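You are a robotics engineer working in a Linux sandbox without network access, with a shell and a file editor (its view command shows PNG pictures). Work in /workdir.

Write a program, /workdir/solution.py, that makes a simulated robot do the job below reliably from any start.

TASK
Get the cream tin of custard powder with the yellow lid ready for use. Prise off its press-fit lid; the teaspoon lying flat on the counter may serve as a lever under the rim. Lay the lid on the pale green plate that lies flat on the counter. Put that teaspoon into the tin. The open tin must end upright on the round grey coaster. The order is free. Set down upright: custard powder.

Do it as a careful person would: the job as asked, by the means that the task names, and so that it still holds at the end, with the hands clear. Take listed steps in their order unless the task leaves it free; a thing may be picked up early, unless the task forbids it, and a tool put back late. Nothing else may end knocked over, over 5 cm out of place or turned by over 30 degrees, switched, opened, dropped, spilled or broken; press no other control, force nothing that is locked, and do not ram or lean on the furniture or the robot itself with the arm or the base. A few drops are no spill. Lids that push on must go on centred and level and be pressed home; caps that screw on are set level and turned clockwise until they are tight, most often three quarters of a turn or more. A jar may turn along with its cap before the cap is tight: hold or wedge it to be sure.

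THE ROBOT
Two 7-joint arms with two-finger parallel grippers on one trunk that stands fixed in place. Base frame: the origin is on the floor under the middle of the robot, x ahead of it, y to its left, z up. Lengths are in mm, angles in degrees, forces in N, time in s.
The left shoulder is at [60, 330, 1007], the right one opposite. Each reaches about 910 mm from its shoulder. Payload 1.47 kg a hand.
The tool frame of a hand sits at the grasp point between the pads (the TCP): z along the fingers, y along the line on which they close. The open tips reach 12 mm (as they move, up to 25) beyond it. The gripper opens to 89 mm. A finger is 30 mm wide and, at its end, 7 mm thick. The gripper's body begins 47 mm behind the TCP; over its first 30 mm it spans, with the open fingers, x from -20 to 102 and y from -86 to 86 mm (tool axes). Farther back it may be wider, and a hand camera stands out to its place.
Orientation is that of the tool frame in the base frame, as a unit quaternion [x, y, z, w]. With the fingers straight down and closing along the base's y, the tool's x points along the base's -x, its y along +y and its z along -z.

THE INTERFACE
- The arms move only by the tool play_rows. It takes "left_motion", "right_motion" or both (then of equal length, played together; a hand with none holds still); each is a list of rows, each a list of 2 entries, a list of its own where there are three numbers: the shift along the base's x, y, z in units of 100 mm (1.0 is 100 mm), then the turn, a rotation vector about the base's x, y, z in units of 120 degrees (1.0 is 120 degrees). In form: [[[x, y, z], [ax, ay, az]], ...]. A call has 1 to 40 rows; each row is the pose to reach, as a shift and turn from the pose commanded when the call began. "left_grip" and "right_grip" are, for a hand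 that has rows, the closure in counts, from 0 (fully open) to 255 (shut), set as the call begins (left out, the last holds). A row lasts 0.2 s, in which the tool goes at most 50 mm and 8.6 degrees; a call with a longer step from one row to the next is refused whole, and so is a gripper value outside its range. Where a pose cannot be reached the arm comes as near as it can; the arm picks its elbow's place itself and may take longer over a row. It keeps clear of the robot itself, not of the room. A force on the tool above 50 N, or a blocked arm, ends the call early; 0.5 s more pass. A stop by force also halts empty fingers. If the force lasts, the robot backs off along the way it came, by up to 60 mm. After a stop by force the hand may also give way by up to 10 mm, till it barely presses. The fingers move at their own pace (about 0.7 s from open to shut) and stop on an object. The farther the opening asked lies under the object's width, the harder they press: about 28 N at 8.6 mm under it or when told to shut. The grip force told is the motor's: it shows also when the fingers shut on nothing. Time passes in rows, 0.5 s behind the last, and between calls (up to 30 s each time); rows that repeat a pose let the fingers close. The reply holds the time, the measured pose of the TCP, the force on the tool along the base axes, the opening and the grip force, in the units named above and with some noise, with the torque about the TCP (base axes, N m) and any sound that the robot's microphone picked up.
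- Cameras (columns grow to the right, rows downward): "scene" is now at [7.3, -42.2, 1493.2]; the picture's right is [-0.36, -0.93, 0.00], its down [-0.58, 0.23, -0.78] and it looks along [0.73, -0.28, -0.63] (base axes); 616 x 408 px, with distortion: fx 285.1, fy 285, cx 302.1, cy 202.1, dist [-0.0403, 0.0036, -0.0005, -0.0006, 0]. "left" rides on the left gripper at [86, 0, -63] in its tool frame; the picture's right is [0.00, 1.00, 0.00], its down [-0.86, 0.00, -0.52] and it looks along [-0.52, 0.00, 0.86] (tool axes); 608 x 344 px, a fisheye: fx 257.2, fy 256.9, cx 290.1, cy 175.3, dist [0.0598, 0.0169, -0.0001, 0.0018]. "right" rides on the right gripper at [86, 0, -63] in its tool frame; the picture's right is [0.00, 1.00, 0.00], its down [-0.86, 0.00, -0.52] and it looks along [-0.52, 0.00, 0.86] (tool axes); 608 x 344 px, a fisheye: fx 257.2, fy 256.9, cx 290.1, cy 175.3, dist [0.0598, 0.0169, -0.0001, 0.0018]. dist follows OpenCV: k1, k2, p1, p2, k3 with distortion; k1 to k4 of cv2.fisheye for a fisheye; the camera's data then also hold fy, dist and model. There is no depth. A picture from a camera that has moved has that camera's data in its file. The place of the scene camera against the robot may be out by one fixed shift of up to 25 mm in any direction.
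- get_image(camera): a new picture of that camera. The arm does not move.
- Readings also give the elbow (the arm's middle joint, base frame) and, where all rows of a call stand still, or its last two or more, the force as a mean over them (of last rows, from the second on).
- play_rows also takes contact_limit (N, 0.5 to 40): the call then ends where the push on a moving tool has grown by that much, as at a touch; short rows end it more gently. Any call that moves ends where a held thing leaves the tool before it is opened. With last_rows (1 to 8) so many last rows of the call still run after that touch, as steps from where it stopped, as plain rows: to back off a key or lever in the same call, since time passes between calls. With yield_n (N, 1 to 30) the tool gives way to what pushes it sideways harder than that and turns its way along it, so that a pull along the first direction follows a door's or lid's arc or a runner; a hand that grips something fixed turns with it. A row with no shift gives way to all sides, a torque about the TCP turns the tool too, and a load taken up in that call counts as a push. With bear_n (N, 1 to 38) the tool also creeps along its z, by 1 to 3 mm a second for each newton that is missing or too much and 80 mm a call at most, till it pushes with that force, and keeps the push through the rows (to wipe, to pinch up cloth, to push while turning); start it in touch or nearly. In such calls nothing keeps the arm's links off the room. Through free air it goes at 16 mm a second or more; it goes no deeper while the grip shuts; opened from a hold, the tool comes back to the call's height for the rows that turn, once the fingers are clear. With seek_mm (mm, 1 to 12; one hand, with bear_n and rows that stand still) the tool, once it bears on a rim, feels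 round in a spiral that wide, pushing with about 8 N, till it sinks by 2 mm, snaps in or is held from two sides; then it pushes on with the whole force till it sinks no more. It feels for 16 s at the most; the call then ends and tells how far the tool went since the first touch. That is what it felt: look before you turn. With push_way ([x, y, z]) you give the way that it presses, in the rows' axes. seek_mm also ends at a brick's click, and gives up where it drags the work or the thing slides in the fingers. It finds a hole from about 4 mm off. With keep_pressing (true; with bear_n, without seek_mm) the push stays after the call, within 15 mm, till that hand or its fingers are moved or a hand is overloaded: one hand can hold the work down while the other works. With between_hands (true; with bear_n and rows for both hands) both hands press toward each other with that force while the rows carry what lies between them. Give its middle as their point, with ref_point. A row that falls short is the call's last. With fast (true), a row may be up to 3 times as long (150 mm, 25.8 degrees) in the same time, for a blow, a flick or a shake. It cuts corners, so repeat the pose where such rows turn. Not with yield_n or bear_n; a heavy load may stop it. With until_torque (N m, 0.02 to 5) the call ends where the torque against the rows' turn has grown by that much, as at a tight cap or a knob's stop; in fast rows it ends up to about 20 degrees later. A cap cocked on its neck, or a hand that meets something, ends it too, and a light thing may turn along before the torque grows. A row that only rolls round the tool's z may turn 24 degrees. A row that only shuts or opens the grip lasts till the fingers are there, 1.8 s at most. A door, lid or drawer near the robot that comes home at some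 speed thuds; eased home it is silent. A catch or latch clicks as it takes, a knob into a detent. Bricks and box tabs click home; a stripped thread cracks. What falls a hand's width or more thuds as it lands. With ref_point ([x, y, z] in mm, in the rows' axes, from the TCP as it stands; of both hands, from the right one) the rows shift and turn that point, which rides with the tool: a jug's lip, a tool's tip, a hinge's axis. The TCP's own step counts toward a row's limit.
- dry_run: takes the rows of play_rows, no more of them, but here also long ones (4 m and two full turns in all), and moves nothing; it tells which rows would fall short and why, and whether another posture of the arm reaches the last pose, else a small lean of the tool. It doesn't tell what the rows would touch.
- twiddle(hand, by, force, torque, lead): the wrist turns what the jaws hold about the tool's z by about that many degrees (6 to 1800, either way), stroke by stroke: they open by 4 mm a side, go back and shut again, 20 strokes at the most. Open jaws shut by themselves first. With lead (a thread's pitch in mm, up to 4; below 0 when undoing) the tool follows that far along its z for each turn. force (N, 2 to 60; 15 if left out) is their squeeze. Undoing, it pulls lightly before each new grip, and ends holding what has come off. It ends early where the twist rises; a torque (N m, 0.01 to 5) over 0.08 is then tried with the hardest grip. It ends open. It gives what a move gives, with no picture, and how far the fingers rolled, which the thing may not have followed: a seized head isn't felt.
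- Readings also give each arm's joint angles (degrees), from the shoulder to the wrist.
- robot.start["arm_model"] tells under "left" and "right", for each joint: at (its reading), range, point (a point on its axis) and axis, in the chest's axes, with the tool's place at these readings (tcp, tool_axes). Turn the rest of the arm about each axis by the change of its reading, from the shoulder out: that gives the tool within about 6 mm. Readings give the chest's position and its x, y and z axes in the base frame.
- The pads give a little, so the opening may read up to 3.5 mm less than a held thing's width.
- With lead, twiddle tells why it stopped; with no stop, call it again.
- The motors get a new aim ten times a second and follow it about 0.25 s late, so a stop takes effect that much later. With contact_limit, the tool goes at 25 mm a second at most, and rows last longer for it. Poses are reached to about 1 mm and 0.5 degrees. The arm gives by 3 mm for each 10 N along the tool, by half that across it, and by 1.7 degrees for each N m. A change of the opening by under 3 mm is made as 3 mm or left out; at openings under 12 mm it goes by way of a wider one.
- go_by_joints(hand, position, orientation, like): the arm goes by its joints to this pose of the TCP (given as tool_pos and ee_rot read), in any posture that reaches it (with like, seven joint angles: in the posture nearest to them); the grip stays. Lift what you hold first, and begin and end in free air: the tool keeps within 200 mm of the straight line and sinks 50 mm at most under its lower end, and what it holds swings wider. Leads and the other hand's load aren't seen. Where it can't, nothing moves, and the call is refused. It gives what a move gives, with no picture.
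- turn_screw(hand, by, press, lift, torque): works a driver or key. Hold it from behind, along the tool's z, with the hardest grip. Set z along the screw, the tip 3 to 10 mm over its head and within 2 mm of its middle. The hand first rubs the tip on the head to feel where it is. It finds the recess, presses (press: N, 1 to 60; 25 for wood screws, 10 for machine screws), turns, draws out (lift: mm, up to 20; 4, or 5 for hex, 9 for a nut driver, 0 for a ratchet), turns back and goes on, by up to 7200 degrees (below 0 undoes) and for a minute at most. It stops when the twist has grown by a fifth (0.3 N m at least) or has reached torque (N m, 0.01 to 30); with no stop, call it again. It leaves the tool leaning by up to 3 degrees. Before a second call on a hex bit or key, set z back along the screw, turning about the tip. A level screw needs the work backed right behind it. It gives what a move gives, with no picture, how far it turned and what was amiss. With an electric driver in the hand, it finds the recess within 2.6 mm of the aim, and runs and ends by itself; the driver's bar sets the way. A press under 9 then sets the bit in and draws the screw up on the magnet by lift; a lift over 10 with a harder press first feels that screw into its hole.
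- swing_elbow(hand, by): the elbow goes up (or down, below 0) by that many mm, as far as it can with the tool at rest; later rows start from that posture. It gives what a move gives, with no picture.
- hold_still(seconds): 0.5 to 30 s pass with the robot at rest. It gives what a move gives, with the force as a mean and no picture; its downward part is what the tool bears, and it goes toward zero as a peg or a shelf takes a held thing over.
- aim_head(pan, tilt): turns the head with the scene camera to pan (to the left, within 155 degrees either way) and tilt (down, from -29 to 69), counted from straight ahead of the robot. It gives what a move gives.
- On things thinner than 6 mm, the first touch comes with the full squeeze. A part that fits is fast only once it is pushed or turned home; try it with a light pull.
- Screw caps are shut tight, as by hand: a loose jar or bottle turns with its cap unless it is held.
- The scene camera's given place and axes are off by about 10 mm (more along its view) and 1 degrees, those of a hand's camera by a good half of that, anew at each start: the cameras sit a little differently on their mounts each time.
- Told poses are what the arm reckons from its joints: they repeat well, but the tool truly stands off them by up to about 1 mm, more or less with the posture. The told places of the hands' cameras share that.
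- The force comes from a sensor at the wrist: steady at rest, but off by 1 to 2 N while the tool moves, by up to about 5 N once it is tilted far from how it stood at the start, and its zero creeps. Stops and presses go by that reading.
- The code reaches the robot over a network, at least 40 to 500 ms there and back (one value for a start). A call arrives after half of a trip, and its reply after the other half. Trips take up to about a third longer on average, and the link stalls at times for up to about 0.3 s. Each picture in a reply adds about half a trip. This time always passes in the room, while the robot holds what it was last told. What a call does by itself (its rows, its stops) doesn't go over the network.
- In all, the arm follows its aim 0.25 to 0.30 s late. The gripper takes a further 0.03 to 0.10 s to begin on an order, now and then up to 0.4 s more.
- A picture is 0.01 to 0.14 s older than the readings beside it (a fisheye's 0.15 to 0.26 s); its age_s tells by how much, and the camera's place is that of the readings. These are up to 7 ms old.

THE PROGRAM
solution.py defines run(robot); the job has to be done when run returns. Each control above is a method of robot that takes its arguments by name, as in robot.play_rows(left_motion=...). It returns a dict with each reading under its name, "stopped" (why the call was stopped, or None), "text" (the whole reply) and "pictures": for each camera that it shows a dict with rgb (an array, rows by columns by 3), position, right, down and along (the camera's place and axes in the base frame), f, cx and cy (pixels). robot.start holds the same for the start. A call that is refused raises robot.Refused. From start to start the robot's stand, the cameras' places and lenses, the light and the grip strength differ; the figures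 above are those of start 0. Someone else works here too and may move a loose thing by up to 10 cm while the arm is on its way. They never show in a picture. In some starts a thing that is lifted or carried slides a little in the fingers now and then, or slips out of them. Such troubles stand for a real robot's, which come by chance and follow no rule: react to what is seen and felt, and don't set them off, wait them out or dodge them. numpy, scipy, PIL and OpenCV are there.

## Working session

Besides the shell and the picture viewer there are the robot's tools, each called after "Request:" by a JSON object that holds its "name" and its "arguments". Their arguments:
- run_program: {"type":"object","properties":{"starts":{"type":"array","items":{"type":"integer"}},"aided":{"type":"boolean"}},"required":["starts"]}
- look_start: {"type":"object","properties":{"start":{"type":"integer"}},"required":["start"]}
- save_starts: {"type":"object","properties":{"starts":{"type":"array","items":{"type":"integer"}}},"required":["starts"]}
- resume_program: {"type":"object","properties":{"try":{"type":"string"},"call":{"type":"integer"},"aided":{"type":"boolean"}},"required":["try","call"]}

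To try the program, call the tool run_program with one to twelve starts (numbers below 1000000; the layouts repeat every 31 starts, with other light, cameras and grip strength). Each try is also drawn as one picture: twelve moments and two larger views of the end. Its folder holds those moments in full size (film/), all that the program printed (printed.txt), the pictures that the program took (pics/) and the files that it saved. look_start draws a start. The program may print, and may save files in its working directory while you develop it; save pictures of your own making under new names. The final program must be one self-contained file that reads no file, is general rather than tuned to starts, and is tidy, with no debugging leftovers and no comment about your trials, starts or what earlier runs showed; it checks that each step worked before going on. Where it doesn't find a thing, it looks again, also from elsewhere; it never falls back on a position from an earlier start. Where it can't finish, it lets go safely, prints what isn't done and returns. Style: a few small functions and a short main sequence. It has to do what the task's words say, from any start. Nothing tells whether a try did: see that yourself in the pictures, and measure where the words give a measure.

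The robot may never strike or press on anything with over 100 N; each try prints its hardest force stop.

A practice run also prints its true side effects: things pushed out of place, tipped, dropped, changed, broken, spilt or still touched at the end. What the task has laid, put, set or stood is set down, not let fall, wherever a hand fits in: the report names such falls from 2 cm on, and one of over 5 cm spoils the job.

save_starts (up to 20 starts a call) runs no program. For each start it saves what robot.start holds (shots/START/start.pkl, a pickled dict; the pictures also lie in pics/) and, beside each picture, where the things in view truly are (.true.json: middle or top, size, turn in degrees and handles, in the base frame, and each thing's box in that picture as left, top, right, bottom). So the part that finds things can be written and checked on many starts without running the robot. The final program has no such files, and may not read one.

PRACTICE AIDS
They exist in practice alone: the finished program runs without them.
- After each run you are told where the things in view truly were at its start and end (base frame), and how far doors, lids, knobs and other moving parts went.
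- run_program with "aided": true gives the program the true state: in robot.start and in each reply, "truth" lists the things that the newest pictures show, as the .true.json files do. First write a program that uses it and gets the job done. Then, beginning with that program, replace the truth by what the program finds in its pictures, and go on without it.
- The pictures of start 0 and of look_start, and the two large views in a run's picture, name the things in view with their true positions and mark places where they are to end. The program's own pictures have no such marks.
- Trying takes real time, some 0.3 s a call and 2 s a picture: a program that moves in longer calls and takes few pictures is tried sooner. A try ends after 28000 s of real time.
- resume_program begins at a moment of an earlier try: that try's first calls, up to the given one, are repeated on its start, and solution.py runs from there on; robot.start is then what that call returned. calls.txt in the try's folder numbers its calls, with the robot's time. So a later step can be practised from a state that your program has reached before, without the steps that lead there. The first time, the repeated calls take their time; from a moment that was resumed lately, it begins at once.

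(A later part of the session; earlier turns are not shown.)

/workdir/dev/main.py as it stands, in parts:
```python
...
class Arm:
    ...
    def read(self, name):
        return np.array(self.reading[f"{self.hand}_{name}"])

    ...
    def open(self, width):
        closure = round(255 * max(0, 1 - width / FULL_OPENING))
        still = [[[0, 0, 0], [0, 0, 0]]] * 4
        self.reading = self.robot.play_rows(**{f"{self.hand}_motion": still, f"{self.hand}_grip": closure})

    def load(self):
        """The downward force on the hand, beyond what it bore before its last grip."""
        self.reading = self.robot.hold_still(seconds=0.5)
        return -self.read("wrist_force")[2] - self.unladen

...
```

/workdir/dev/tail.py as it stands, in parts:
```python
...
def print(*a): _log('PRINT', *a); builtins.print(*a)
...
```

Request:
{"name": "run_program", "arguments": {"starts": [0,1,2,3,4,5], "aided": true}}

```text
start 0: the program ran to its end; ended at 885 s after 542 calls; force stops 0; side effects: rack white was pushed out of place; picture: runs/015_start0/film.png
truly, at the start (base frame, mm): custard powder tin middle [500.0, -100.0, 978.0], turned -90.0 degrees; lid middle [500.0, -100.0, 1035.0], turned -90.0 degrees; side plate middle [500.0, 100.0, 924.0], turned -90.0 degrees; slate coaster middle [530.0, -400.0, 918.0], turned -90.0 degrees; teaspoon middle [450.0, -240.0, 918.0], turned -90.0 degrees; dessert spoon middle [648.0, 166.0, 1008.0], turned 92.0 degrees; dessert spoon middle [663.0, 166.0, 1008.0], turned 93.0 degrees; dessert spoon middle [677.0, 166.0, 1008.0], turned 93.0 degrees; small steel bowl middle [722.0, 42.0, 1039.0], turned -67.0 degrees; dessert spoon middle [691.0, 166.0, 1008.0], turned 94.0 degrees; red beaker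 middle [686.0, 49.0, 968.0], turned -92.0 degrees; red box lid middle [705.0, -60.0, 991.0], turned -90.0 degrees; long red box lid middle [710.0, -84.0, 1005.0], turned -90.0 degrees
truly, at the end (base frame, mm): custard powder tin middle [615.0, -4.0, 981.0], turned -144.0 degrees; lid middle [497.0, 107.0, 929.0], turned -97.0 degrees; side plate middle [497.0, 107.0, 924.0], turned -85.0 degrees; slate coaster middle [530.0, -400.0, 918.0], turned -90.0 degrees; teaspoon middle [459.0, -80.0, 918.0], turned -90.0 degrees; dessert spoon middle [676.0, 193.0, 1002.0], turned 131.0 degrees; dessert spoon middle [704.0, 195.0, 1007.0], turned 100.0 degrees; dessert spoon middle [718.0, 195.0, 1007.0], turned 99.0 degrees; dessert spoon middle [730.0, 195.0, 1007.0], turned 104.0 degrees; blender lid middle [760.0, -305.0, 1159.0], turned -98.0 degrees; blender jug middle [756.0, -332.0, 1030.0], turned -98.0 degrees; red beaker middle [731.0, 78.0, 968.0], turned -92.0 degrees; small steel bowl middle [766.0, 72.0, 1039.0], turned -67.0 degrees; blender beater middle [760.0, -305.0, 951.0], turned to 0.0 degrees (shut 0.0, open 360.0); blue sponge middle [550.0, 513.0, 889.0]; red pillar candle middle [715.0, -405.0, 1460.0], turned -90.0 degrees
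truly, parts that move: blender beater turns from 0 (shut) to 360 (open) degrees: 0 at the start, 0 to 0 on the way, 0 at the end
FAULT lid_drop100 tin_drop200 spoon170
lid_on_plate: the left hand does not hold what it should
lid_on_plate: the fingers do not pass the lid
lid_on_plate: the fingers do not pass the lid
lid_on_plate: the fingers do not pass the lid
lid_on_plate: the fingers do not pass the lid
lid_on_plate: the fingers do not pass the lid
lid_on_plate: the fingers do not pass the lid
tin_on_coaster: injected tin drop
tin_on_coaster: the right arm falls short
tin_on_coaster: the right arm falls short
tin_on_coaster: the right arm falls short
tin_on_coaster: the right arm falls short
tin_on_coaster: the right arm falls short
tin_on_coaster: the right arm falls short
spoon_in_tin: the right hand does not hold what it should
spoon_in_tin: the right hand does not hold what it should
spoon_in_tin: the right hand does not hold what it should
spoon_in_tin: the right arm falls short
spoon_in_tin: the right arm falls short
spoon_in_tin: the right arm falls short
spoon_in_tin: the right arm falls short
spoon_in_tin: the right arm falls short
Not done: lid on plate, tin on coaster, spoon in tin

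start 1: the program ran to its end; ended at 358 s after 213 calls; force stops 0; side effects: none; picture: runs/015_start1/film.png
truly, at the start (base frame, mm): custard powder tin middle [550.0, -100.0, 978.0], turned -90.0 degrees; lid middle [550.0, -100.0, 1035.0], turned -90.0 degrees; side plate middle [550.0, 100.0, 924.0], turned -90.0 degrees; slate coaster middle [580.0, -400.0, 918.0], turned -90.0 degrees; teaspoon middle [500.0, -240.0, 918.0], turned -90.0 degrees; dessert spoon middle [698.0, 166.0, 1008.0], turned 92.0 degrees; dessert spoon middle [713.0, 166.0, 1008.0], turned 93.0 degrees; dessert spoon middle [727.0, 166.0, 1008.0], turned 93.0 degrees; small steel bowl middle [772.0, 42.0, 1039.0], turned -67.0 degrees; dessert spoon middle [741.0, 166.0, 1008.0], turned 94.0 degrees; red beaker middle [736.0, 49.0, 968.0], turned -92.0 degrees; red box lid middle [755.0, -60.0, 991.0], turned -90.0 degrees; long red box lid middle [760.0, -84.0, 1005.0], turned -90.0 degrees; frosted food box middle [760.0, -128.0, 1005.0], turned -90.0 degrees; cream plate middle [839.0, 52.0, 1036.0], turned -90.0 degrees; white dish rack middle [800.0, 0.0, 978.0], turned -90.0 degrees
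truly, at the end (base frame, mm): custard powder tin middle [579.0, -393.0, 984.0], turned -120.0 degrees; lid middle [550.0, 102.0, 929.0], turned -90.0 degrees; side plate middle [550.0, 100.0, 924.0], turned -90.0 degrees; slate coaster middle [580.0, -400.0, 918.0], turned -90.0 degrees; teaspoon middle [581.0, -387.0, 987.0], turned -102.0 degrees; dessert spoon middle [698.0, 166.0, 1008.0], turned 92.0 degrees; dessert spoon middle [713.0, 166.0, 1008.0], turned 93.0 degrees; dessert spoon middle [727.0, 166.0, 1008.0], turned 93.0 degrees; dessert spoon middle [741.0, 166.0, 1008.0], turned 94.0 degrees; red beaker middle [736.0, 49.0, 968.0], turned -92.0 degrees; blender lid middle [810.0, -305.0, 1159.0], turned -98.0 degrees; small steel bowl middle [772.0, 42.0, 1039.0], turned -67.0 degrees; blender jug middle [806.0, -332.0, 1030.0], turned -98.0 degrees
truly, parts that move: blender beater turns from 0 (shut) to 360 (open) degrees: 0 at the start, 0 to 0 on the way, 0 at the end
FAULT plate_off coaster40 rim
spoon_in_tin: the teaspoon met the rim
Done.

start 2: the program ran to its end; ended at 1005 s after 626 calls; force stops 0; side effects: none; picture: runs/015_start2/film.png
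truly, at the start (base frame, mm): custard powder tin middle [500.0, -50.0, 978.0], turned -90.0 degrees; lid middle [500.0, -50.0, 1035.0], turned -90.0 degrees; side plate middle [500.0, 150.0, 924.0], turned -90.0 degrees; slate coaster middle [530.0, -350.0, 918.0], turned -90.0 degrees; teaspoon middle [450.0, -190.0, 918.0], turned -90.0 degrees; blender lid middle [760.0, -255.0, 1159.0], turned -98.0 degrees; dessert spoon middle [648.0, 216.0, 1008.0], turned 92.0 degrees
truly, at the end (base frame, mm): custard powder tin middle [530.0, -350.0, 984.0], turned -124.0 degrees; lid middle [499.0, 149.0, 929.0], turned -88.0 degrees; side plate middle [500.0, 150.0, 924.0], turned -90.0 degrees; slate coaster middle [530.0, -350.0, 918.0], turned -90.0 degrees; teaspoon middle [477.0, -40.0, 918.0], turned -94.0 degrees; dessert spoon middle [648.0, 216.0, 1008.0], turned 92.0 degrees; dessert spoon middle [663.0, 216.0, 1008.0], turned 93.0 degrees; dessert spoon middle [677.0, 216.0, 1008.0], turned 93.0 degrees; dessert spoon middle [691.0, 216.0, 1008.0], turned 94.0 degrees; red beaker middle [686.0, 99.0, 968.0], turned -92.0 degrees; small steel bowl middle [722.0, 92.0, 1039.0], turned -67.0 degrees; blender lid middle [760.0, -255.0, 1159.0], turned -98.0 degrees; blender jug middle [756.0, -282.0, 1030.0], turned -98.0 degrees; red box lid middle [705.0, -10.0, 991.0], turned -90.0 degrees; long red box lid middle [710.0, -34.0, 1005.0], turned -90.0 degrees; cream plate middle [789.0, 102.0, 1036.0], turned -90.0 degrees
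truly, parts that move: blender beater turns from 0 (shut) to 360 (open) degrees: 0 at the start, 0 to 0 on the way, 0 at the end
FAULT lid_on_tin tin_drop50 spoon285
lid_on_plate: the left hand does not hold what it should
lid_on_plate: the fingers do not pass the lid
lid_on_plate: the fingers do not pass the lid
lid_on_plate: the fingers do not pass the lid
lid_on_plate: the fingers do not pass the lid
lid_on_plate: the fingers do not pass the lid
lid_on_plate: stopped in row 2 (left hand): the held thing left the tool; the commanded pose is now the measured one
tin_on_coaster: injected tin drop
spoon_in_tin: the right hand does not hold what it should
spoon_in_tin: the right arm falls short
spoon_in_tin: the right arm falls short
spoon_in_tin: the right arm falls short
spoon_in_tin: the right arm falls short
spoon_in_tin: the right arm falls short
spoon_in_tin: the right arm falls short
spoon_in_tin: the right arm falls short
tin_on_coaster: the right arm falls short
tin_on_coaster: the right arm falls short
Not done: lid on plate, spoon in tin

start 3: the program ran to its end; ended at 786 s after 509 calls; force stops 0; side effects: cocoa tin/cap was dropped, not set down; picture: runs/015_start3/film.png
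truly, at the start (base frame, mm): custard powder tin middle [500.0, -100.0, 978.0], turned -90.0 degrees; lid middle [500.0, -100.0, 1035.0], turned -90.0 degrees; side plate middle [500.0, 100.0, 924.0], turned -90.0 degrees; slate coaster middle [530.0, -400.0, 918.0], turned -90.0 degrees; teaspoon middle [450.0, -240.0, 918.0], turned -90.0 degrees; dessert spoon middle [648.0, 166.0, 1008.0], turned 92.0 degrees; dessert spoon middle [663.0, 166.0, 1008.0], turned 93.0 degrees; small steel bowl middle [722.0, 42.0, 1039.0], turned -67.0 degrees; dessert spoon middle [677.0, 166.0, 1008.0], turned 93.0 degrees; dessert spoon middle [691.0, 166.0, 1008.0], turned 94.0 degrees; red beaker middle [686.0, 49.0, 968.0], turned -92.0 degrees; red box lid middle [705.0, -60.0, 991.0], turned -90.0 degrees; long red box lid middle [710.0, -84.0, 1005.0], turned -90.0 degrees; frosted food box middle [710.0, -128.0, 1005.0], turned -90.0 degrees; cream plate middle [789.0, 52.0, 1036.0], turned -90.0 degrees; white dish rack middle [750.0, 0.0, 978.0], turned -90.0 degrees
truly, at the end (base frame, mm): custard powder tin middle [532.0, -398.0, 984.0], turned -121.0 degrees; lid middle [473.0, 45.0, 938.0], turned 57.0 degrees; side plate middle [500.0, 100.0, 924.0], turned -90.0 degrees; slate coaster middle [530.0, -400.0, 918.0], turned -90.0 degrees; teaspoon middle [559.0, -79.0, 918.0], turned -84.0 degrees; dessert spoon middle [648.0, 166.0, 1008.0], turned 92.0 degrees; dessert spoon middle [663.0, 166.0, 1008.0], turned 93.0 degrees; dessert spoon middle [677.0, 166.0, 1008.0], turned 93.0 degrees; dessert spoon middle [691.0, 166.0, 1008.0], turned 94.0 degrees; blender lid middle [760.0, -305.0, 1159.0], turned -98.0 degrees; red beaker middle [686.0, 49.0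, 968.0], turned -92.0 degrees; small steel bowl middle [722.0, 42.0, 1039.0], turned -67.0 degrees; blender jug middle [756.0, -332.0, 1030.0], turned -98.0 degrees; blender beater middle [760.0, -305.0, 951.0], turned to 0.0 degrees (shut 0.0, open 360.0); frosted food box middle [710.0, -128.0, 1005.0], turned -90.0 degrees; red box lid middle [705.0, -60.0, 991.0], turned -90.0 degrees
truly, parts that move: blender beater turns from 0 (shut) to 360 (open) degrees: 0 at the start, 0 to 0 on the way, 0 at the end; filter tap lever turns from 0 (shut) to 50 (open) degrees: -0 at the start, -0 to -0 on the way, -0 at the end; counter soap pump slides from 0 (shut) to 13 (open) mm: -0 at the start, -0 to -0 on the way, -0 at the end
FAULT lid_drop40 coaster90 spoon_half
lid_on_plate: the left hand does not hold what it should
lid_on_plate: it found no way there; nothing moved
lid_on_plate: the lid is not found
lid_on_plate: the lid is not found
lid_on_plate: the lid is not found
lid_on_plate: the lid is not found
lid_on_plate: the lid is not found
lid_on_plate: the lid is not found
spoon_in_tin: the right hand does not hold what it should
spoon_in_tin: the right hand does not hold what it should
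spoon_in_tin: the right arm falls short
spoon_in_tin: the right arm falls short
spoon_in_tin: the right arm falls short
spoon_in_tin: the right arm falls short
spoon_in_tin: the right arm falls short
spoon_in_tin: the right arm falls short
Not done: lid on plate, spoon in tin

start 4: the program ran to its end; ended at 994 s after 560 calls; force stops 1, the hardest at 64 N; side effects: side plate was pushed out of place; picture: runs/015_start4/film.png
truly, at the start (base frame, mm): custard powder tin middle [550.0, -100.0, 978.0], turned -90.0 degrees; lid middle [550.0, -100.0, 1035.0], turned -90.0 degrees; side plate middle [550.0, 100.0, 924.0], turned -90.0 degrees; slate coaster middle [580.0, -400.0, 918.0], turned -90.0 degrees; teaspoon middle [500.0, -240.0, 918.0], turned -90.0 degrees; dishwasher power button middle [352.0, -280.0, 853.0], slid to -0.0 (shut 0.0, open 3.0); dishwasher start button middle [352.0, -320.0, 853.0], slid to -0.0 (shut 0.0, open 3.0)
truly, at the end (base frame, mm): custard powder tin middle [669.0, -290.0, 978.0], turned -88.0 degrees; lid middle [534.0, 92.0, 933.0], turned -23.0 degrees; side plate middle [560.0, 104.0, 924.0], turned -25.0 degrees; slate coaster middle [580.0, -400.0, 918.0], turned -90.0 degrees; teaspoon middle [623.0, -234.0, 917.0], turned -98.0 degrees; dishwasher start button middle [352.0, -320.0, 853.0], slid to -0.0 (shut 0.0, open 3.0); dishwasher power button middle [352.0, -280.0, 853.0], slid to -0.0 (shut 0.0, open 3.0); dessert spoon middle [698.0, 166.0, 1008.0], turned 92.0 degrees; dessert spoon middle [713.0, 166.0, 1008.0], turned 93.0 degrees; dessert spoon middle [727.0, 166.0, 1008.0], turned 93.0 degrees; dessert spoon middle [741.0, 166.0, 1008.0], turned 94.0 degrees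; red beaker middle [736.0, 49.0, 968.0], turned -92.0 degrees; blender lid middle [810.0, -305.0, 1159.0], turned -98.0 degrees; small steel bowl middle [772.0, 42.0, 1039.0], turned -67.0 degrees; blender jug middle [806.0, -332.0, 1030.0], turned -98.0 degrees
truly, parts that move: dishwasher power button slides from 0 (shut) to 3 (open) mm: -0 at the start, -0 to -0 on the way, -0 at the end; dishwasher start button slides from 0 (shut) to 3 (open) mm: -0 at the start, -0 to -0 on the way, -0 at the end; blender beater turns from 0 (shut) to 360 (open) degrees: 0 at the start, 0 to 0 on the way, 0 at the end
FAULT lid_drop70 tin_drop110 beside
lid_on_plate: the left hand does not hold what it should
lid_on_plate: the left arm falls short
lid_on_plate: the left arm falls short
lid_on_plate: the fingers do not pass the lid
lid_on_plate: the fingers do not pass the lid
lid_on_plate: the fingers do not pass the lid
lid_on_plate: the fingers do not pass the lid
lid_on_plate: the fingers do not pass the lid
tin_on_coaster: injected tin drop
tin_on_coaster: stopped in row 4 (right hand): the force on the tool passed its limit at 64 N (the readings are from after the stop); the commanded pose is now the measured one
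tin_on_coaster: the open tin is not found
tin_on_coaster: the open tin is not found
tin_on_coaster: the open tin is not found
tin_on_coaster: the open tin is not found
Not done: lid on plate, tin on coaster

start 5: the program ran to its end; ended at 614 s after 407 calls; force stops 0; side effects: cocoa tin/cap was dropped, not set down; picture: runs/015_start5/film.png
truly, at the start (base frame, mm): custard powder tin middle [500.0, -50.0, 978.0], turned -90.0 degrees; lid middle [500.0, -50.0, 1035.0], turned -90.0 degrees; side plate middle [500.0, 150.0, 924.0], turned -90.0 degrees; slate coaster middle [530.0, -350.0, 918.0], turned -90.0 degrees; teaspoon middle [450.0, -190.0, 918.0], turned -90.0 degrees; dessert spoon middle [648.0, 216.0, 1008.0], turned 92.0 degrees; dessert spoon middle [663.0, 216.0, 1008.0], turned 93.0 degrees; dessert spoon middle [677.0, 216.0, 1008.0], turned 93.0 degrees; blender lid middle [760.0, -255.0, 1159.0], turned -98.0 degrees
truly, at the end (base frame, mm): custard powder tin middle [543.0, -35.0, 978.0], turned -97.0 degrees; lid middle [497.0, 97.0, 936.0], turned -103.0 degrees; side plate middle [509.0, 146.0, 924.0], turned -103.0 degrees; slate coaster middle [530.0, -350.0, 918.0], turned -90.0 degrees; teaspoon middle [546.0, -30.0, 981.0], turned -103.0 degrees; dessert spoon middle [648.0, 216.0, 1008.0], turned 92.0 degrees; dessert spoon middle [663.0, 216.0, 1008.0], turned 93.0 degrees; dessert spoon middle [677.0, 216.0, 1008.0], turned 93.0 degrees; dessert spoon middle [691.0, 216.0, 1008.0], turned 94.0 degrees; red beaker middle [686.0, 99.0, 968.0], turned -92.0 degrees; small steel bowl middle [722.0, 92.0, 1039.0], turned -67.0 degrees; blender lid middle [760.0, -255.0, 1159.0], turned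 -98.0 degrees; blender jug middle [756.0, -282.0, 1030.0], turned -98.0 degrees; red box lid middle [705.0, -10.0, 991.0], turned -90.0 degrees; long red box lid middle [710.0, -34.0, 1005.0], turned -90.0 degrees; cream plate middle [789.0, 102.0, 1036.0], turned -90.0 degrees
truly, parts that move: blender beater turns from 0 (shut) to 360 (open) degrees: 0 at the start, 0 to 0 on the way, 0 at the end; counter soap pump slides from 0 (shut) to 13 (open) mm: -0 at the start, -0 to -0 on the way, -0 at the end
FAULT lid_rim spoon170
lid_on_plate: the left hand does not hold what it should
lid_on_plate: the lid is not seen where it was
lid_on_plate: the lid is not seen where it was
lid_on_plate: the fingers do not pass the lid
lid_on_plate: the lid is not found
lid_on_plate: the lid is not found
lid_on_plate: the lid is not found
lid_on_plate: the lid is not found
tin_on_coaster: the left arm falls short
tin_on_coaster: the right arm falls short
tin_on_coaster: the right arm falls short
tin_on_coaster: the right arm falls short
tin_on_coaster: the right arm falls short
tin_on_coaster: the right arm falls short
tin_on_coaster: the right arm falls short
spoon_in_tin: the right hand does not hold what it should
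Not done: lid on plate, tin on coaster
```

```bash
cd /workdir && cat > dev/lg.py <<'E'
import sys,re
L=open(f'/workdir/runs/{sys.argv[1]}/log.txt').read().splitlines()
key,n=sys.argv[2],int(sys.argv[3])
skip=int(sys.argv[4]) if len(sys.argv)>4 else 0
i=[k for k,l in enumerate(L) if key in l][0]+skip
for l in L[i:i+n]:
    if l.startswith('load') or l.startswith('swing'): 
        if '-a' not in sys.argv: continue
    if '-q' not in sys.argv: l=re.sub(r' q \[[^\]]*\]','',l)
    l=l.replace('): the force on the tool changed by','TOUCH').replace(': the force on the tool changed by','TOUCH').replace('.0,',',').replace('.0]',']').replace(', ',',')
    print(l[:130])
E
python3 dev/lg.py 015_start0 "INJECT lid" 34; echo ....; python3 dev/lg.py 015_start0 "INJECT tin" 22
```

```text
INJECT lid_drop100
go l 94.9 [499.9,-0.2,169.8] [248,31] F [0.3,0.3,0.4] op 85.7   [-5,-0,10] 1
PRINT lid_on_plate: the left hand does not hold what it should
release l 103.9 [515.7,38.1,263.3] [248,31] F [0.1,0,0.6] op 12.8  
go r 105.1 [497.8,-105.4,69.5] [68,90] F [-0.2,-0.1,2] op 77.2 TOUCH   [-8,0,6] 0
release r 108.5 [467.5,-180.1,69.4] [68,90] F [-0.2,0.1,1.3] op 88.7  
release r 111.8 [437.1,-253.3,69.3] [68,90] F [-0.3,0.3,1] op 88.7  
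SEE 18 l plate 0.65 [499.5,99.8,16,0] err [-0.5,-0.2] -90.0 [915,933]
SEE 19 l lid 0.30 [503,-4.7,21,0] err [2,4.3] -95.0 [914,956]
SEE 20 l lid 0.53 [504.3,-5.1,21,0] err [3.3,3.9] -95.0 [914,956]
SEE 21 l lid 0.77 [501,-12,21,0] err [-0,-3] -95.0 [914,956]
SEE 22 l lid 0.76 [500.7,-9.5,21,0] err [-0.3,-0.5] -95.0 [914,956]
go l 134.8 [501.8,-10.1,51.4] [249,31] F [0.3,0.6,4.2] op 13.1  the force on the tool changed by a 
go l 138.5 [502.6,-11.4,51.6] [249,31] F [-0.6,0.9,4.1] op 13.1  the force on the tool changed by a 
go l 142.2 [499.8,-9.5,52.2] [249,31] F [0.1,0.2,4.3] op 12.8  the force on the tool changed by a 
go l 145.9 [505,-11.6,51.8] [249,31] F [-0.4,0.6,4.1] op 13.1  the force on the tool changed by a 
go l 149.6 [498.6,-9,51.8] [249,31] F [-0.3,0.6,4.1] op 12.8  the force on the tool changed by a 
PRINT lid_on_plate: the fingers do not pass the lid
release l 154.3 [512.1,30.2,129.6] [249,31] F [0.2,0.2,0.3] op 25.9  
SEE 23 l plate 0.68 [500.8,99,16,0] err [-0.2,-0] -91.0 [915,933]
SEE 24 l lid 0.73 [496.4,-21.8,21,0] err [-0.6,-1.8] -93.0 [915,953]
SEE 25 l lid 0.77 [496.9,-20,21,0] err [-0.1,0] -93.0 [915,953]
go l 164.6 [497.6,-19.8,51] [250,31] F [-0.5,1,4.7] op 25.9  the force on the tool changed by a 
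go l 169.1 [498.5,-20.8,51.5] [250,31] F [-1,0.5,4.5] op 26.5  the force on the tool changed by a 
go l 172.6 [496.1,-19.6,56.4] [250,31] F [-0.6,0.3,4.2] op 25.9  the force on the tool changed by a 
go l 176.5 [501.2,-22.1,51.1] [250,31] F [-0.7,1.2,4.7] op 26.5  the force on the tool changed by a 
go l 179.9 [494.3,-18.3,56.6] [250,31] F [-0.3,0,0.6] op 25.9  the force on the tool changed by a 
PRINT lid_on_plate: the fingers do not pass the lid
release l 184.7 [508.4,20.9,136.8] [250,31] F [0,0.2,0.3] op 38.9  
SEE 26 l plate 0.74 [498.6,101.7,16,0] err [-0.4,-1.3] -88.0 [915,933]
SEE 27 l lid 0.71 [500.2,-26.5,21,0] err [-0.8,-1.5] -94.0 [914,952]
SEE 28 l lid 0.80 [500,-25.3,21,0] err [-1,-0.3] -94.0 [914,952]
go l 194.1 [498.7,-26.3,54.2] [249,31] F [-0.6,0.6,1.7] op 39.2  the force on the tool changed by a 
....
INJECT tin_drop200
PRINT tin_on_coaster: injected tin drop
go r 381.4 [540.5,-97.7,58.6] [60,90] F [-0.3,0.2,1.3] op 88.7  
release r 384.7 [500.8,-167.4,58.7] [60,90] F [-0.2,0.3,0.7] op 88.7  
SEE 47 r open_tin 0.84 [537.4,-91,129,0] err [-1.6,-1] -96.0 [915,1041]
SEE 48 r open_tin 0.88 [538.4,-90.3,129,0] err [-0.6,-0.3] -96.0 [915,1041]
SEE 49 r coaster 0.26 [584.1,-72.5,5,0] err [54.1,327.5] -90.0 [915,921]
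SEE 50 l open_tin 0.88 [537.7,-90.7,129,0] err [-1.3,-0.7] -96.0 [915,1041]
SEE 51 l open_tin 0.88 [537.9,-90.6,129,0] err [-1.1,-0.6] -96.0 [915,1041]
grip r 424.5 [535.2,-95.7,70] [61,90] F [-0.4,-0.3,1.2] op 77.6   [-9,-0,6] 0
go r 428.5 [535.7,-95.1,108.4] [61,90] F [-0.4,-0.3,0.9] op 77.2   [-47,0,6] 0
SEE 52 l coaster 0.25 [533.3,-128.6,5,0] err [3.3,271.4] -90.0 [915,921]
go r 430.1 [535.9,-95.3,108.3] [61,90] F [-0.6,-0.5,3.4] op 77.2   [-47,0,6] 0
go r 431.7 [578.9,-76.7,108.9] [53,90] F [-2.9,-1.3,4.3] op 77.2   [-48,-0,6] 0
SEE 53 l coaster 0.17 [591.3,-108.5,5,0] err [61.3,291.5] -90.0 [915,921]
go r 433.3 [579,-76.6,108.8] [53,90] F [-2.5,0.2,1.9] op 77.2 TOUCH   [-48,0,6] 0
release r 436.8 [532.4,-140.7,108.1] [53,90] F [-0.3,0,0.6] op 88.7  
```

View /workdir/runs/015_start0/film.png

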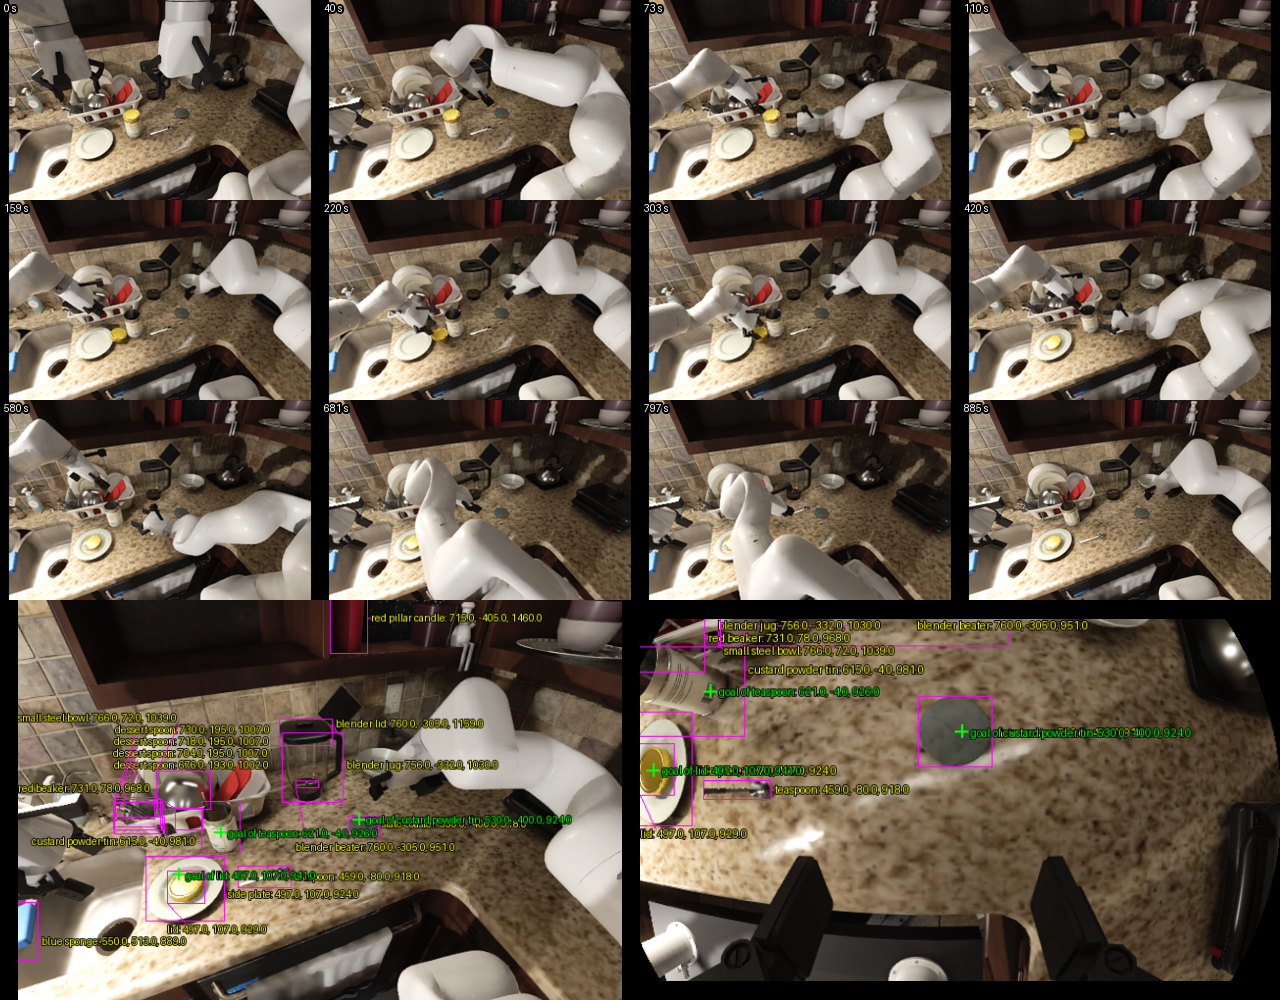

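```bash
cd /workdir && python3 dev/lg.py 015_start0 "INJECT spoon" 26 -q | cut -c1-125; echo .... 2; python3 dev/lg.py 015_start2 "INJECT spoon" 16 -q; grep -B8 -A3 "left the tool" runs/015_start2/log.txt | cut -c1-150 | head -20
```

```text
.... 2
SEE 45 l lid 0.91 [499.5, -49.9, 128.0, 0.0] err [0.5, 0.1] -89.0 [1027.0, 1045.0]
SEE 46 l lid 0.92 [499.9, -49.5, 128.0, 0.0] err [0.9, 0.5] -89.0 [1027.0, 1045.0]
load r 445.9 [497.5, -54.7, 70.2] [69.0, 90.0] F [0.7, 0.2, -0.7] op 88.8 q [3, 3, 7, 144, 117, 73, -151]  
grip r 447.9 [497.7, -54.9, 70.1] [69.0, 90.0] F [0.2, 0.0, 0.1] op 77.2 q [3, 3, 7, 144, 117, 73, -151]   [-8.0, -1.0, 5.0] 0
SEE 47 l lid 0.90 [499.7, -49.6, 128.0, 0.0] err [0.7, 0.4] -89.0 [1027.0, 1045.0]
go l 453.3 [499.6, -50.4, 150.4] [249.0, 31.0] F [0.9, -1.3, -0.3] op 80.0 q [14, 15, 18, 89, 27, 73, -87]  the force on the tool changed by a 
go l 457.5 [500.6, -50.3, 149.0] [249.0, 31.0] F [0.0, -0.8, 0.6] op 80.0 q [14, 15, 18, 89, 27, 73, -87]  the force on the tool changed by a 
go l 462.2 [499.3, -49.2, 149.7] [249.0, 31.0] F [2.1, -2.0, 0.7] op 79.6 q [14, 14, 18, 90, 27, 72, -87]  the force on the tool changed by a 
go l 463.6 [498.1, -48.7, 161.3] [249.0, 31.0] F [1.3, -1.2, -0.4] op 78.5 q [14, 15, 18, 87, 27, 74, -86]  the held thing left the tool; the  
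PRINT lid_on_plate: stopped in row 2 (left hand): the held thing left the tool; the commanded pose is now the measured one
release l 467.2 [512.6, -9.7, 230.5] [249.0, 31.0] F [1.1, -1.2, -0.4] op 88.8 q [11, 16, 17, 75, 26, 87, -84]  
go r 468.4 [497.6, -55.3, 70.1] [69.0, 90.0] F [0.5, -0.2, 0.6] op 77.2 q [3, 3, 7, 144, 117, 73, -151] : the force on the tool changed by   [-8.0, -1
release r 472.2 [468.9, -130.0, 69.4] [69.0, 90.0] F [0.6, 0.4, -0.7] op 88.8 q [-4, -2, 0, 151, 105, 81, -150]  Traceback (most recent call last):
  File "/workdir/dev/lg.py", line 4, in <module>
    skip=int(sys.argv[4]) if len(sys.argv)>4 else 0
         ~~~^^^^^^^^^^^^^
ValueError: invalid literal for int() with base 10: '-q'
Traceback (most recent call last):
  File "/workdir/dev/lg.py", line 4, in <module>
    skip=int(sys.argv[4]) if len(sys.argv)>4 else 0
         ~~~^^^^^^^^^^^^^
ValueError: invalid literal for int() with base 10: '-q'
```

```bash
cd /workdir && echo 3; python3 dev/lg.py 015_start3 "INJECT lid" 20; echo .... 4; python3 dev/lg.py 015_start4 "INJECT lid" 14 -q;  python3 dev/lg.py 015_start4 "INJECT tin" 16 -q; echo .... 5;  python3 dev/lg.py 015_start5 "INJECT lid" 20
```

```text
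3
INJECT lid_drop40
go l 83.2 [499.6,-59.7,170.2] [248,31] F [0.2,-0.3,0.1] op 85.7   [-5,-0,9] 0
PRINT lid_on_plate: the left hand does not hold what it should
go r 88.8 [497.8,-105.8,70] [68,90] F [0.7,0.2,1.1] op 77.0 TOUCH   [-8,-0,6] 0
release r 92.0 [466.6,-180.3,69.7] [68,90] F [0.8,-0.1,0.6] op 88.9  
release r 95.2 [436.8,-254,70.1] [68,90] F [0.6,0,0.3] op 88.9  
PRINT lid_on_plate: it found no way there; nothing moved
SEE 18 l plate 0.60 [498.9,98.5,16,0] err [-1.1,-1.5] -90.0 [915,933]
SEE 19 l lid 0.26 [468.3,46.2,21,0] err [-4.7,1.2] 57.0 [919,957]
SEE 20 l lid 0.49 [470.8,42.8,21,0] err [-2.2,-2.2] 57.0 [919,957]
SEE 21 l lid 0.51 [470.8,42.2,21,0] err [-2.2,-2.8] 57.0 [919,957]
SEE 22 l lid 0.44 [471.4,42.2,21,0] err [-1.6,-2.8] 57.0 [919,957]
SEE 23 l lid 0.11 [499.4,-33.9,128,0] err [26.4,-78.9] 57.0 [919,957]
SEE 24 l lid 0.20 [458.9,106.3,128,0] err [-14.1,61.3] 57.0 [919,957]
SEE 25 l lid 0.41 [467,41.4,21,0] err [-6,-3.6] 57.0 [919,957]
SEE 26 l lid 0.45 [470.4,42.5,21,0] err [-2.6,-2.5] 57.0 [919,957]
SEE 27 l lid 0.21 [526.7,-34.6,128,0] err [53.7,-79.6] 57.0 [919,957]
SEE 28 l lid 0.53 [472,45.6,21,0] err [-1,0.6] 57.0 [919,957]
.... 4
.... 5
INJECT lid_rim
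go l 85.7 [499.5,50.6,169.5] [249,31] F [0.5,0.3,-0.9] op 85.5   [-5,0,10] 1
go l 87.3 [499.9,95.3,100.1] [250,31] F [0.4,0.3,-0.8] op 85.5   [-6,-0,10] 1
PRINT lid_on_plate: the left hand does not hold what it should
release l 95.2 [515.1,134.1,194.1] [250,31] F [0.3,0.4,-0.6] op 12.8  
go r 96.4 [498.7,-54.6,69.4] [69,90] F [0.4,0.5,-0.2] op 77.2 TOUCH   [-8,0,5] 0
release r 99.9 [470.3,-129.5,69.3] [69,90] F [0.2,0.8,0.1] op 88.8  
release r 103.1 [441.6,-204.2,69.6] [69,90] F [-0.1,0.9,-0.1] op 88.8  
SEE 18 l plate 0.51 [500.1,150.3,16,0] err [0.1,0.3] -90.0 [915,933]
SEE 19 l lid 0.21 [502,98.9,21,0] err [1,-0.1] -90.0 [920,953]
SEE 20 l lid 0.54 [500.3,98.3,21,0] err [-0.7,-0.7] -90.0 [920,953]
SEE 21 l lid 0.56 [499.9,97.6,21,0] err [-1.1,-1.4] -90.0 [920,953]
SEE 22 l lid 0.45 [502.3,93.9,21,0] err [1.3,-5.1] -90.0 [920,953]
PRINT lid_on_plate: the lid is not seen where it was
release l 125.9 [534.6,171.9,135.9] [245,31] F [0.3,0.4,-0.5] op 26.0  
SEE 23 l plate 0.51 [500.2,150,16,0] err [0.2,-0] -90.0 [915,933]
SEE 24 l lid 0.57 [500.2,97.4,21,0] err [-0.8,-1.6] -90.0 [920,953]
SEE 25 l lid 0.44 [502.5,93,21,0] err [1.5,-6] -90.0 [920,953]
PRINT lid_on_plate: the lid is not seen where it wasTraceback (most recent call last):
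  File "/workdir/dev/lg.py", line 4, in <module>
    skip=int(sys.argv[4]) if len(sys.argv)>4 else 0
         ~~~^^^^^^^^^^^^^
ValueError: invalid literal for int() with base 10: '-q'
Traceback (most recent call last):
  File "/workdir/dev/lg.py", line 4, in <module>
    skip=int(sys.argv[4]) if len(sys.argv)>4 else 0
         ~~~^^^^^^^^^^^^^
ValueError: invalid literal for int() with base 10: '-q'
```

```bash
cd /workdir && sed -i "s/skip=int(sys.argv\[4\]) if len(sys.argv)>4 else 0/skip=int(sys.argv[4]) if len(sys.argv)>4 and sys.argv[4].lstrip('-').isdigit() else 0/; s/print(l\[:130\])/print(re.sub(r'F \\\\[[^\\\\]]*\\\\] ','',l)[:140] if '-q' in sys.argv else l[:130])/" dev/lg.py; python3 dev/lg.py 015_start0 "INJECT spoon" 26 -q; echo .... 2; python3 dev/lg.py 015_start2 "INJECT spoon" 14 -q; echo .... 4; python3 dev/lg.py 015_start4 "INJECT lid" 14 -q;  python3 dev/lg.py 015_start4 "INJECT tin" 16 -q
```

```text
INJECT spoon170
PRINT spoon_in_tin: the right hand does not hold what it should
release r 755.4 [449.7,-135.9,226.5] [-91,45] op 12.8 q [-82,-52,83,78,6,110,91]  
SEE 89 r open_tin 0.62 [609.1,-4.3,129,0] err [-5.9,-0.3] -144.0 [913,1050]
SEE 90 r teaspoon 0.87 [450.4,-218.4,4,273.1] err [-1.6,-0.4] -86.0 [915,921]
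go r 780.1 [448.2,-173.1,99.9] [-87,45] op 33.1 q [-69,-56,84,107,10,87,93]  
SEE 91 r teaspoon 0.90 [450.3,-215.9,4,273.1] err [-1.7,2.1] -86.0 [915,921]
go r 784.2 [448,-171.2,48.6] [-87,45] op 33.1 q [-69,-58,88,112,14,82,96]  
SEE 92 r teaspoon 0.90 [450.2,-215.1,4,273.3] err [-1.8,2.9] -86.0 [915,921]
go r 789.6 [447.9,-169.7,26.4] [-87,45] op 33.1 q [-69,-59,90,113,15,80,96] TOUCH 
grip r 792.7 [447.3,-170.5,26.6] [-87,45] op 10.1 q [-69,-59,90,114,15,79,96]   [16,-1,52] 0
go r 794.5 [447.8,-169.9,56.2] [-87,45] op 10.1 q [-69,-58,87,111,13,82,95]   [17,-0,52] 0
go r 796.6 [447.3,-170.5,170.3] [-87,45] op 10.1 q [-70,-53,79,99,7,95,90]   [16,-1,51] 0
go r 799.0 [448.3,-169.8,256.6] [-97,-11] op 0.0 q [-63,-29,55,95,35,102,92] : the held thing left the tool; the thud
PRINT spoon_in_tin: the right hand does not hold what it should
SEE 93 r open_tin 0.59 [609.2,-4,129,0] err [-5.8,0] -144.0 [913,1050]
SEE 94 r teaspoon 0.88 [458.4,-84,4,270.1] err [-0.6,-4] -90.0 [915,921]
SEE 95 r teaspoon 0.94 [458.5,-80.8,4,270] err [-0.5,-0.8] -90.0 [915,921]
PRINT spoon_in_tin: the right arm falls short
SEE 96 r open_tin 0.61 [609.2,-4.6,129,0] err [-5.8,-0.6] -144.0 [913,1050]
SEE 97 r teaspoon 0.93 [459.1,-81.8,4,269.7] err [0.1,-1.8] -90.0 [915,921]
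PRINT spoon_in_tin: the right arm falls short
.... 2
INJECT spoon285
PRINT spoon_in_tin: the right hand does not hold what it should
SEE 73 r open_tin 0.73 [527.1,-350,129,0] err [-0.9,-1] -120.0 [921,1047]
SEE 74 r teaspoon 0.89 [475.4,-44.2,4,265.5] err [-1.6,-4.2] -94.0 [915,921]
SEE 75 r teaspoon 0.93 [476.2,-41.8,4,265.5] err [-0.8,-1.8] -94.0 [915,921]
PRINT spoon_in_tin: the right arm falls short
SEE 76 r open_tin 0.74 [526.7,-350,129,0] err [-1.3,-1] -120.0 [921,1047]
SEE 77 r teaspoon 0.94 [476.1,-41.9,4,265.4] err [-0.9,-1.9] -94.0 [915,921]
PRINT spoon_in_tin: the right arm falls short
SEE 78 r open_tin 0.74 [526.5,-350.5,129,0] err [-1.5,-1.5] -120.0 [921,1047]
SEE 79 r teaspoon 0.93 [476.1,-41.7,4,265.3] err [-0.9,-1.7] -94.0 [915,921]
.... 4
INJECT lid_drop70
go l 108.0 [551.9,-30.7,170] [239,31] op 84.4 q [37,31,-21,62,41,96,-102]   [-3,0,8] 1
PRINT lid_on_plate: the left hand does not hold what it should
release l 117.9 [565.6,-7.2,238.8] [239,31] op 12.8 q [24,47,-14,23,44,115,-90]  
go r 119.3 [548.1,-104.8,70.3] [59,90] op 76.3 q [-1,5,7,141,122,70,-152] TOUCH   [-6,1,5] 0
release r 123.3 [507,-173.4,70.7] [59,90] op 88.7 q [-7,-2,0,150,111,77,-150]  
release r 127.2 [465.3,-242.3,71] [59,90] op 88.7 q [-15,-6,-8,155,97,85,-149]  
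SEE 18 l plate 0.72 [551,98.9,16,0] err [1,-1.1] -90.0 [915,933]
SEE 19 l lid 0.04 [536.1,-40.9,21,0] err [10.1,-182.9] -88.0 [917,955]
SEE 20 l lid 0.23 [548.5,45,128,0] err [22.5,-97] -88.0 [917,955]
SEE 21 l lid 0.28 [524.5,139.7,21,0] err [-1.5,-2.3] -88.0 [917,955]
SEE 22 l lid 0.10 [561.8,-95.2,21,0] err [35.8,-237.2] -88.0 [917,955]
SEE 23 l lid 0.82 [526.9,142.1,21,0] err [0.9,0.1] -88.0 [917,955]
INJECT tin_drop110
PRINT tin_on_coaster: injected tin drop
go r 441.2 [567.7,-323.9,58.1] [39,90] op 88.7 q [-15,5,-8,144,115,77,-152]  
release r 444.9 [505.4,-373.6,58.1] [39,90] op 88.7 q [-22,0,-15,151,102,83,-151]  
SEE 53 r open_tin 0.64 [574.4,-313.6,129,0] err [-0.6,-0.6] -78.0 [915,1041]
SEE 54 r open_tin 0.65 [573.9,-312.7,129,0] err [-1.1,0.3] -78.0 [915,1041]
SEE 55 r coaster 0.27 [613.3,-306.5,5,0] err [33.3,93.5] -90.0 [915,921]
SEE 56 l open_tin 0.51 [685.5,-274.8,129,0] err [110.5,38.2] -78.0 [915,1041]
SEE 57 l open_tin 0.52 [696.4,-264.6,129,0] err [121.4,48.4] -78.0 [915,1041]
go r 485.5 [609.3,-298.9,148.9] [19,90] op 88.7 q [-15,-10,11,142,148,47,-157] : the force on the tool passed its  
PRINT tin_on_coaster: stopped in row 4 (right hand): the force on the tool passed its limit at 64 N (the readings are from after the stop); 
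release r 489.4 [534,-323.4,148.2] [19,91] op 88.7 q [-16,-25,6,157,142,51,-150]  
```

```bash
cd /workdir && for d in runs/014_start* runs/015_start1; do echo $d $(grep -m1 "teaspoon" $d/log.txt | cut -c1-75); done; python3 - <<'E'
import pickle,glob
for run in ('014_start1','015_start1','015_start4'):
    last=None
    for f in sorted(glob.glob(f'/workdir/runs/{run}/p_*.pkl'))[:36]:
        d=pickle.load(open(f,'rb'))
        t=[x for x in d.get('truth') or [] if x['name']=='teaspoon']
        if t and t[0]['centre']!=last:
            last=t[0]['centre']; print(run,f[-7:-4],d['t'],last,t[0]['yaw'])
E
```

```text
runs/014_start0 SEE 31 r teaspoon 0.79 [449.7, -241.5, 4.0, 269.3] err [-0.3, -1.5] -90.0 [
runs/014_start1 SEE 31 r teaspoon 0.88 [500.7, -242.7, 4.0, 269.4] err [0.7, -2.7] -90.0 [9
runs/014_start15 SEE 31 r teaspoon 0.76 [447.8, -194.2, 4.0, 269.7] err [-2.2, -4.2] -90.0 [
runs/014_start16 SEE 31 r teaspoon 0.82 [450.8, -192.3, 4.0, 270.0] err [0.8, -2.3] -90.0 [9
runs/014_start17 SEE 31 r teaspoon 0.84 [449.6, -191.5, 4.0, 269.6] err [-0.4, -1.5] -90.0 [
runs/014_start18 SEE 31 r teaspoon 0.79 [451.0, -192.1, 4.0, 269.4] err [1.0, -2.1] -90.0 [9
runs/014_start19 SEE 31 r teaspoon 0.81 [449.1, -193.4, 4.0, 269.8] err [-0.9, -3.4] -90.0 [
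runs/014_start20 SEE 31 r teaspoon 0.79 [448.3, -195.6, 4.0, 269.8] err [-1.7, -5.6] -90.0 [
runs/014_start21 SEE 31 r teaspoon 0.69 [450.0, -190.8, 4.0, 269.4] err [-0.0, -0.8] -90.0 [
runs/014_start22 SEE 31 r teaspoon 0.73 [447.3, -189.1, 4.0, 269.4] err [-2.7, 0.9] -90.0 [9
runs/014_start23 SEE 31 r teaspoon 0.79 [450.3, -194.3, 4.0, 270.0] err [0.3, -4.3] -90.0 [9
runs/014_start24 SEE 31 r teaspoon 0.79 [449.7, -192.3, 4.0, 269.4] err [-0.3, -2.3] -90.0 [
runs/015_start1 SEE 31 r teaspoon 0.86 [499.2, -244.4, 4.0, 269.7] err [-0.8, -4.4] -90.0 [
014_start1 001 3.2 [500.0, -240.0, 918.0] -90.0
014_start1 035 213.7 [589.0, -392.0, 988.0] -106.0
015_start1 001 3.2 [500.0, -240.0, 918.0] -90.0
015_start1 035 280.7 [501.0, -239.0, 918.0] -90.0
015_start4 001 4.1 [500.0, -240.0, 918.0] -90.0
```

```bash
cd /workdir && ls -d runs/*_start1 runs/*_start0; python3 - <<'E'
import pickle,glob
for run in sorted(glob.glob('/workdir/runs/*_start1')):
    last=None;prev=None
    fs=glob.glob(f'{run}/*.pkl')
    ds=[]
    for f in fs:
        try: d=pickle.load(open(f,'rb')); ds.append((d['t'],f,d))
        except Exception as e: pass
    for _,f,d in sorted(ds,key=lambda x:x[0]):
        t=[x for x in d.get('truth') or [] if x['name']=='teaspoon']
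        if t and t[0]['centre']!=last:
            last=t[0]['centre']; print(run[-10:],f.split('/')[-1],d['t'],last,t[0]['yaw'],'R',d.get('right_tool_pos'),'prev',prev)
        if t: prev=(d['t'],d.get('right_tool_pos'))
E
```

```text
runs/003_start0
runs/004_start0
runs/005_start0
runs/006_start0
runs/007_start0
runs/008_start0
runs/009_start1
runs/011_start0
runs/013_start0
runs/014_start0
runs/014_start1
runs/015_start0
runs/015_start1
009_start1 p_cr0.pkl 3.8 [500.0, -240.0, 918.0] -90.0 R [400.0, -300.3, 1129.9] prev None
009_start1 p_s1_0.pkl 83.0 [465.0, -200.0, 918.0] -90.0 R [465.6, -145.9, 965.3] prev (79.6, [499.6, -190.2, 1089.7])
009_start1 p_s4_0.pkl 90.4 [465.0, -200.0, 968.0] -91.0 R [465.5, -145.9, 994.1] prev (83.0, [465.6, -145.9, 965.3])
009_start1 p_s5_0.pkl 97.7 [562.0, -359.0, 1141.0] -173.0 R [551.5, -360.3, 1199.2] prev (90.4, [465.5, -145.9, 994.1])
009_start1 p_s6.pkl 99.2 [603.0, -396.0, 1142.0] -173.0 R [592.7, -397.2, 1200.6] prev (97.7, [551.5, -360.3, 1199.2])
009_start1 p_s7.pkl 101.6 [603.0, -397.0, 1027.0] -173.0 R [592.0, -398.0, 1085.4] prev (99.2, [592.7, -397.2, 1200.6])
009_start1 p_s8.pkl 104.6 [603.0, -396.0, 999.0] -173.0 R [592.5, -397.6, 1056.8] prev (101.6, [592.0, -398.0, 1085.4])
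009_start1 p_s9.pkl 106.2 [603.0, -397.0, 993.0] -173.0 R [592.5, -397.7, 1057.6] prev (104.6, [592.5, -397.6, 1056.8])
009_start1 p_s10.pkl 110.8 [603.0, -396.0, 993.0] -172.0 R [550.3, -400.5, 1129.7] prev (106.2, [592.5, -397.7, 1057.6])
014_start1 p_001.pkl 3.2 [500.0, -240.0, 918.0] -90.0 R [400.1, -380.1, 1148.7] prev None
014_start1 p_036.pkl 213.7 [589.0, -392.0, 988.0] -106.0 R [546.6, -398.9, 1121.4] prev (173.1, [502.0, -194.8, 965.1])
014_start1 p_037.pkl 220.3 [589.0, -392.0, 987.0] -106.0 R [546.1, -398.8, 1121.1] prev (213.7, [546.6, -398.9, 1121.4])
015_start1 p_001.pkl 3.2 [500.0, -240.0, 918.0] -90.0 R [400.1, -380.1, 1148.7] prev None
015_start1 p_035.pkl 280.7 [501.0, -239.0, 918.0] -90.0 R [541.0, -394.3, 1125.2] prev (218.4, [502.0, -191.9, 968.1])
015_start1 p_039.pkl 338.7 [581.0, -387.0, 987.0] -102.0 R [541.3, -393.1, 1125.2] prev (298.4, [502.7, -189.7, 967.7])
```

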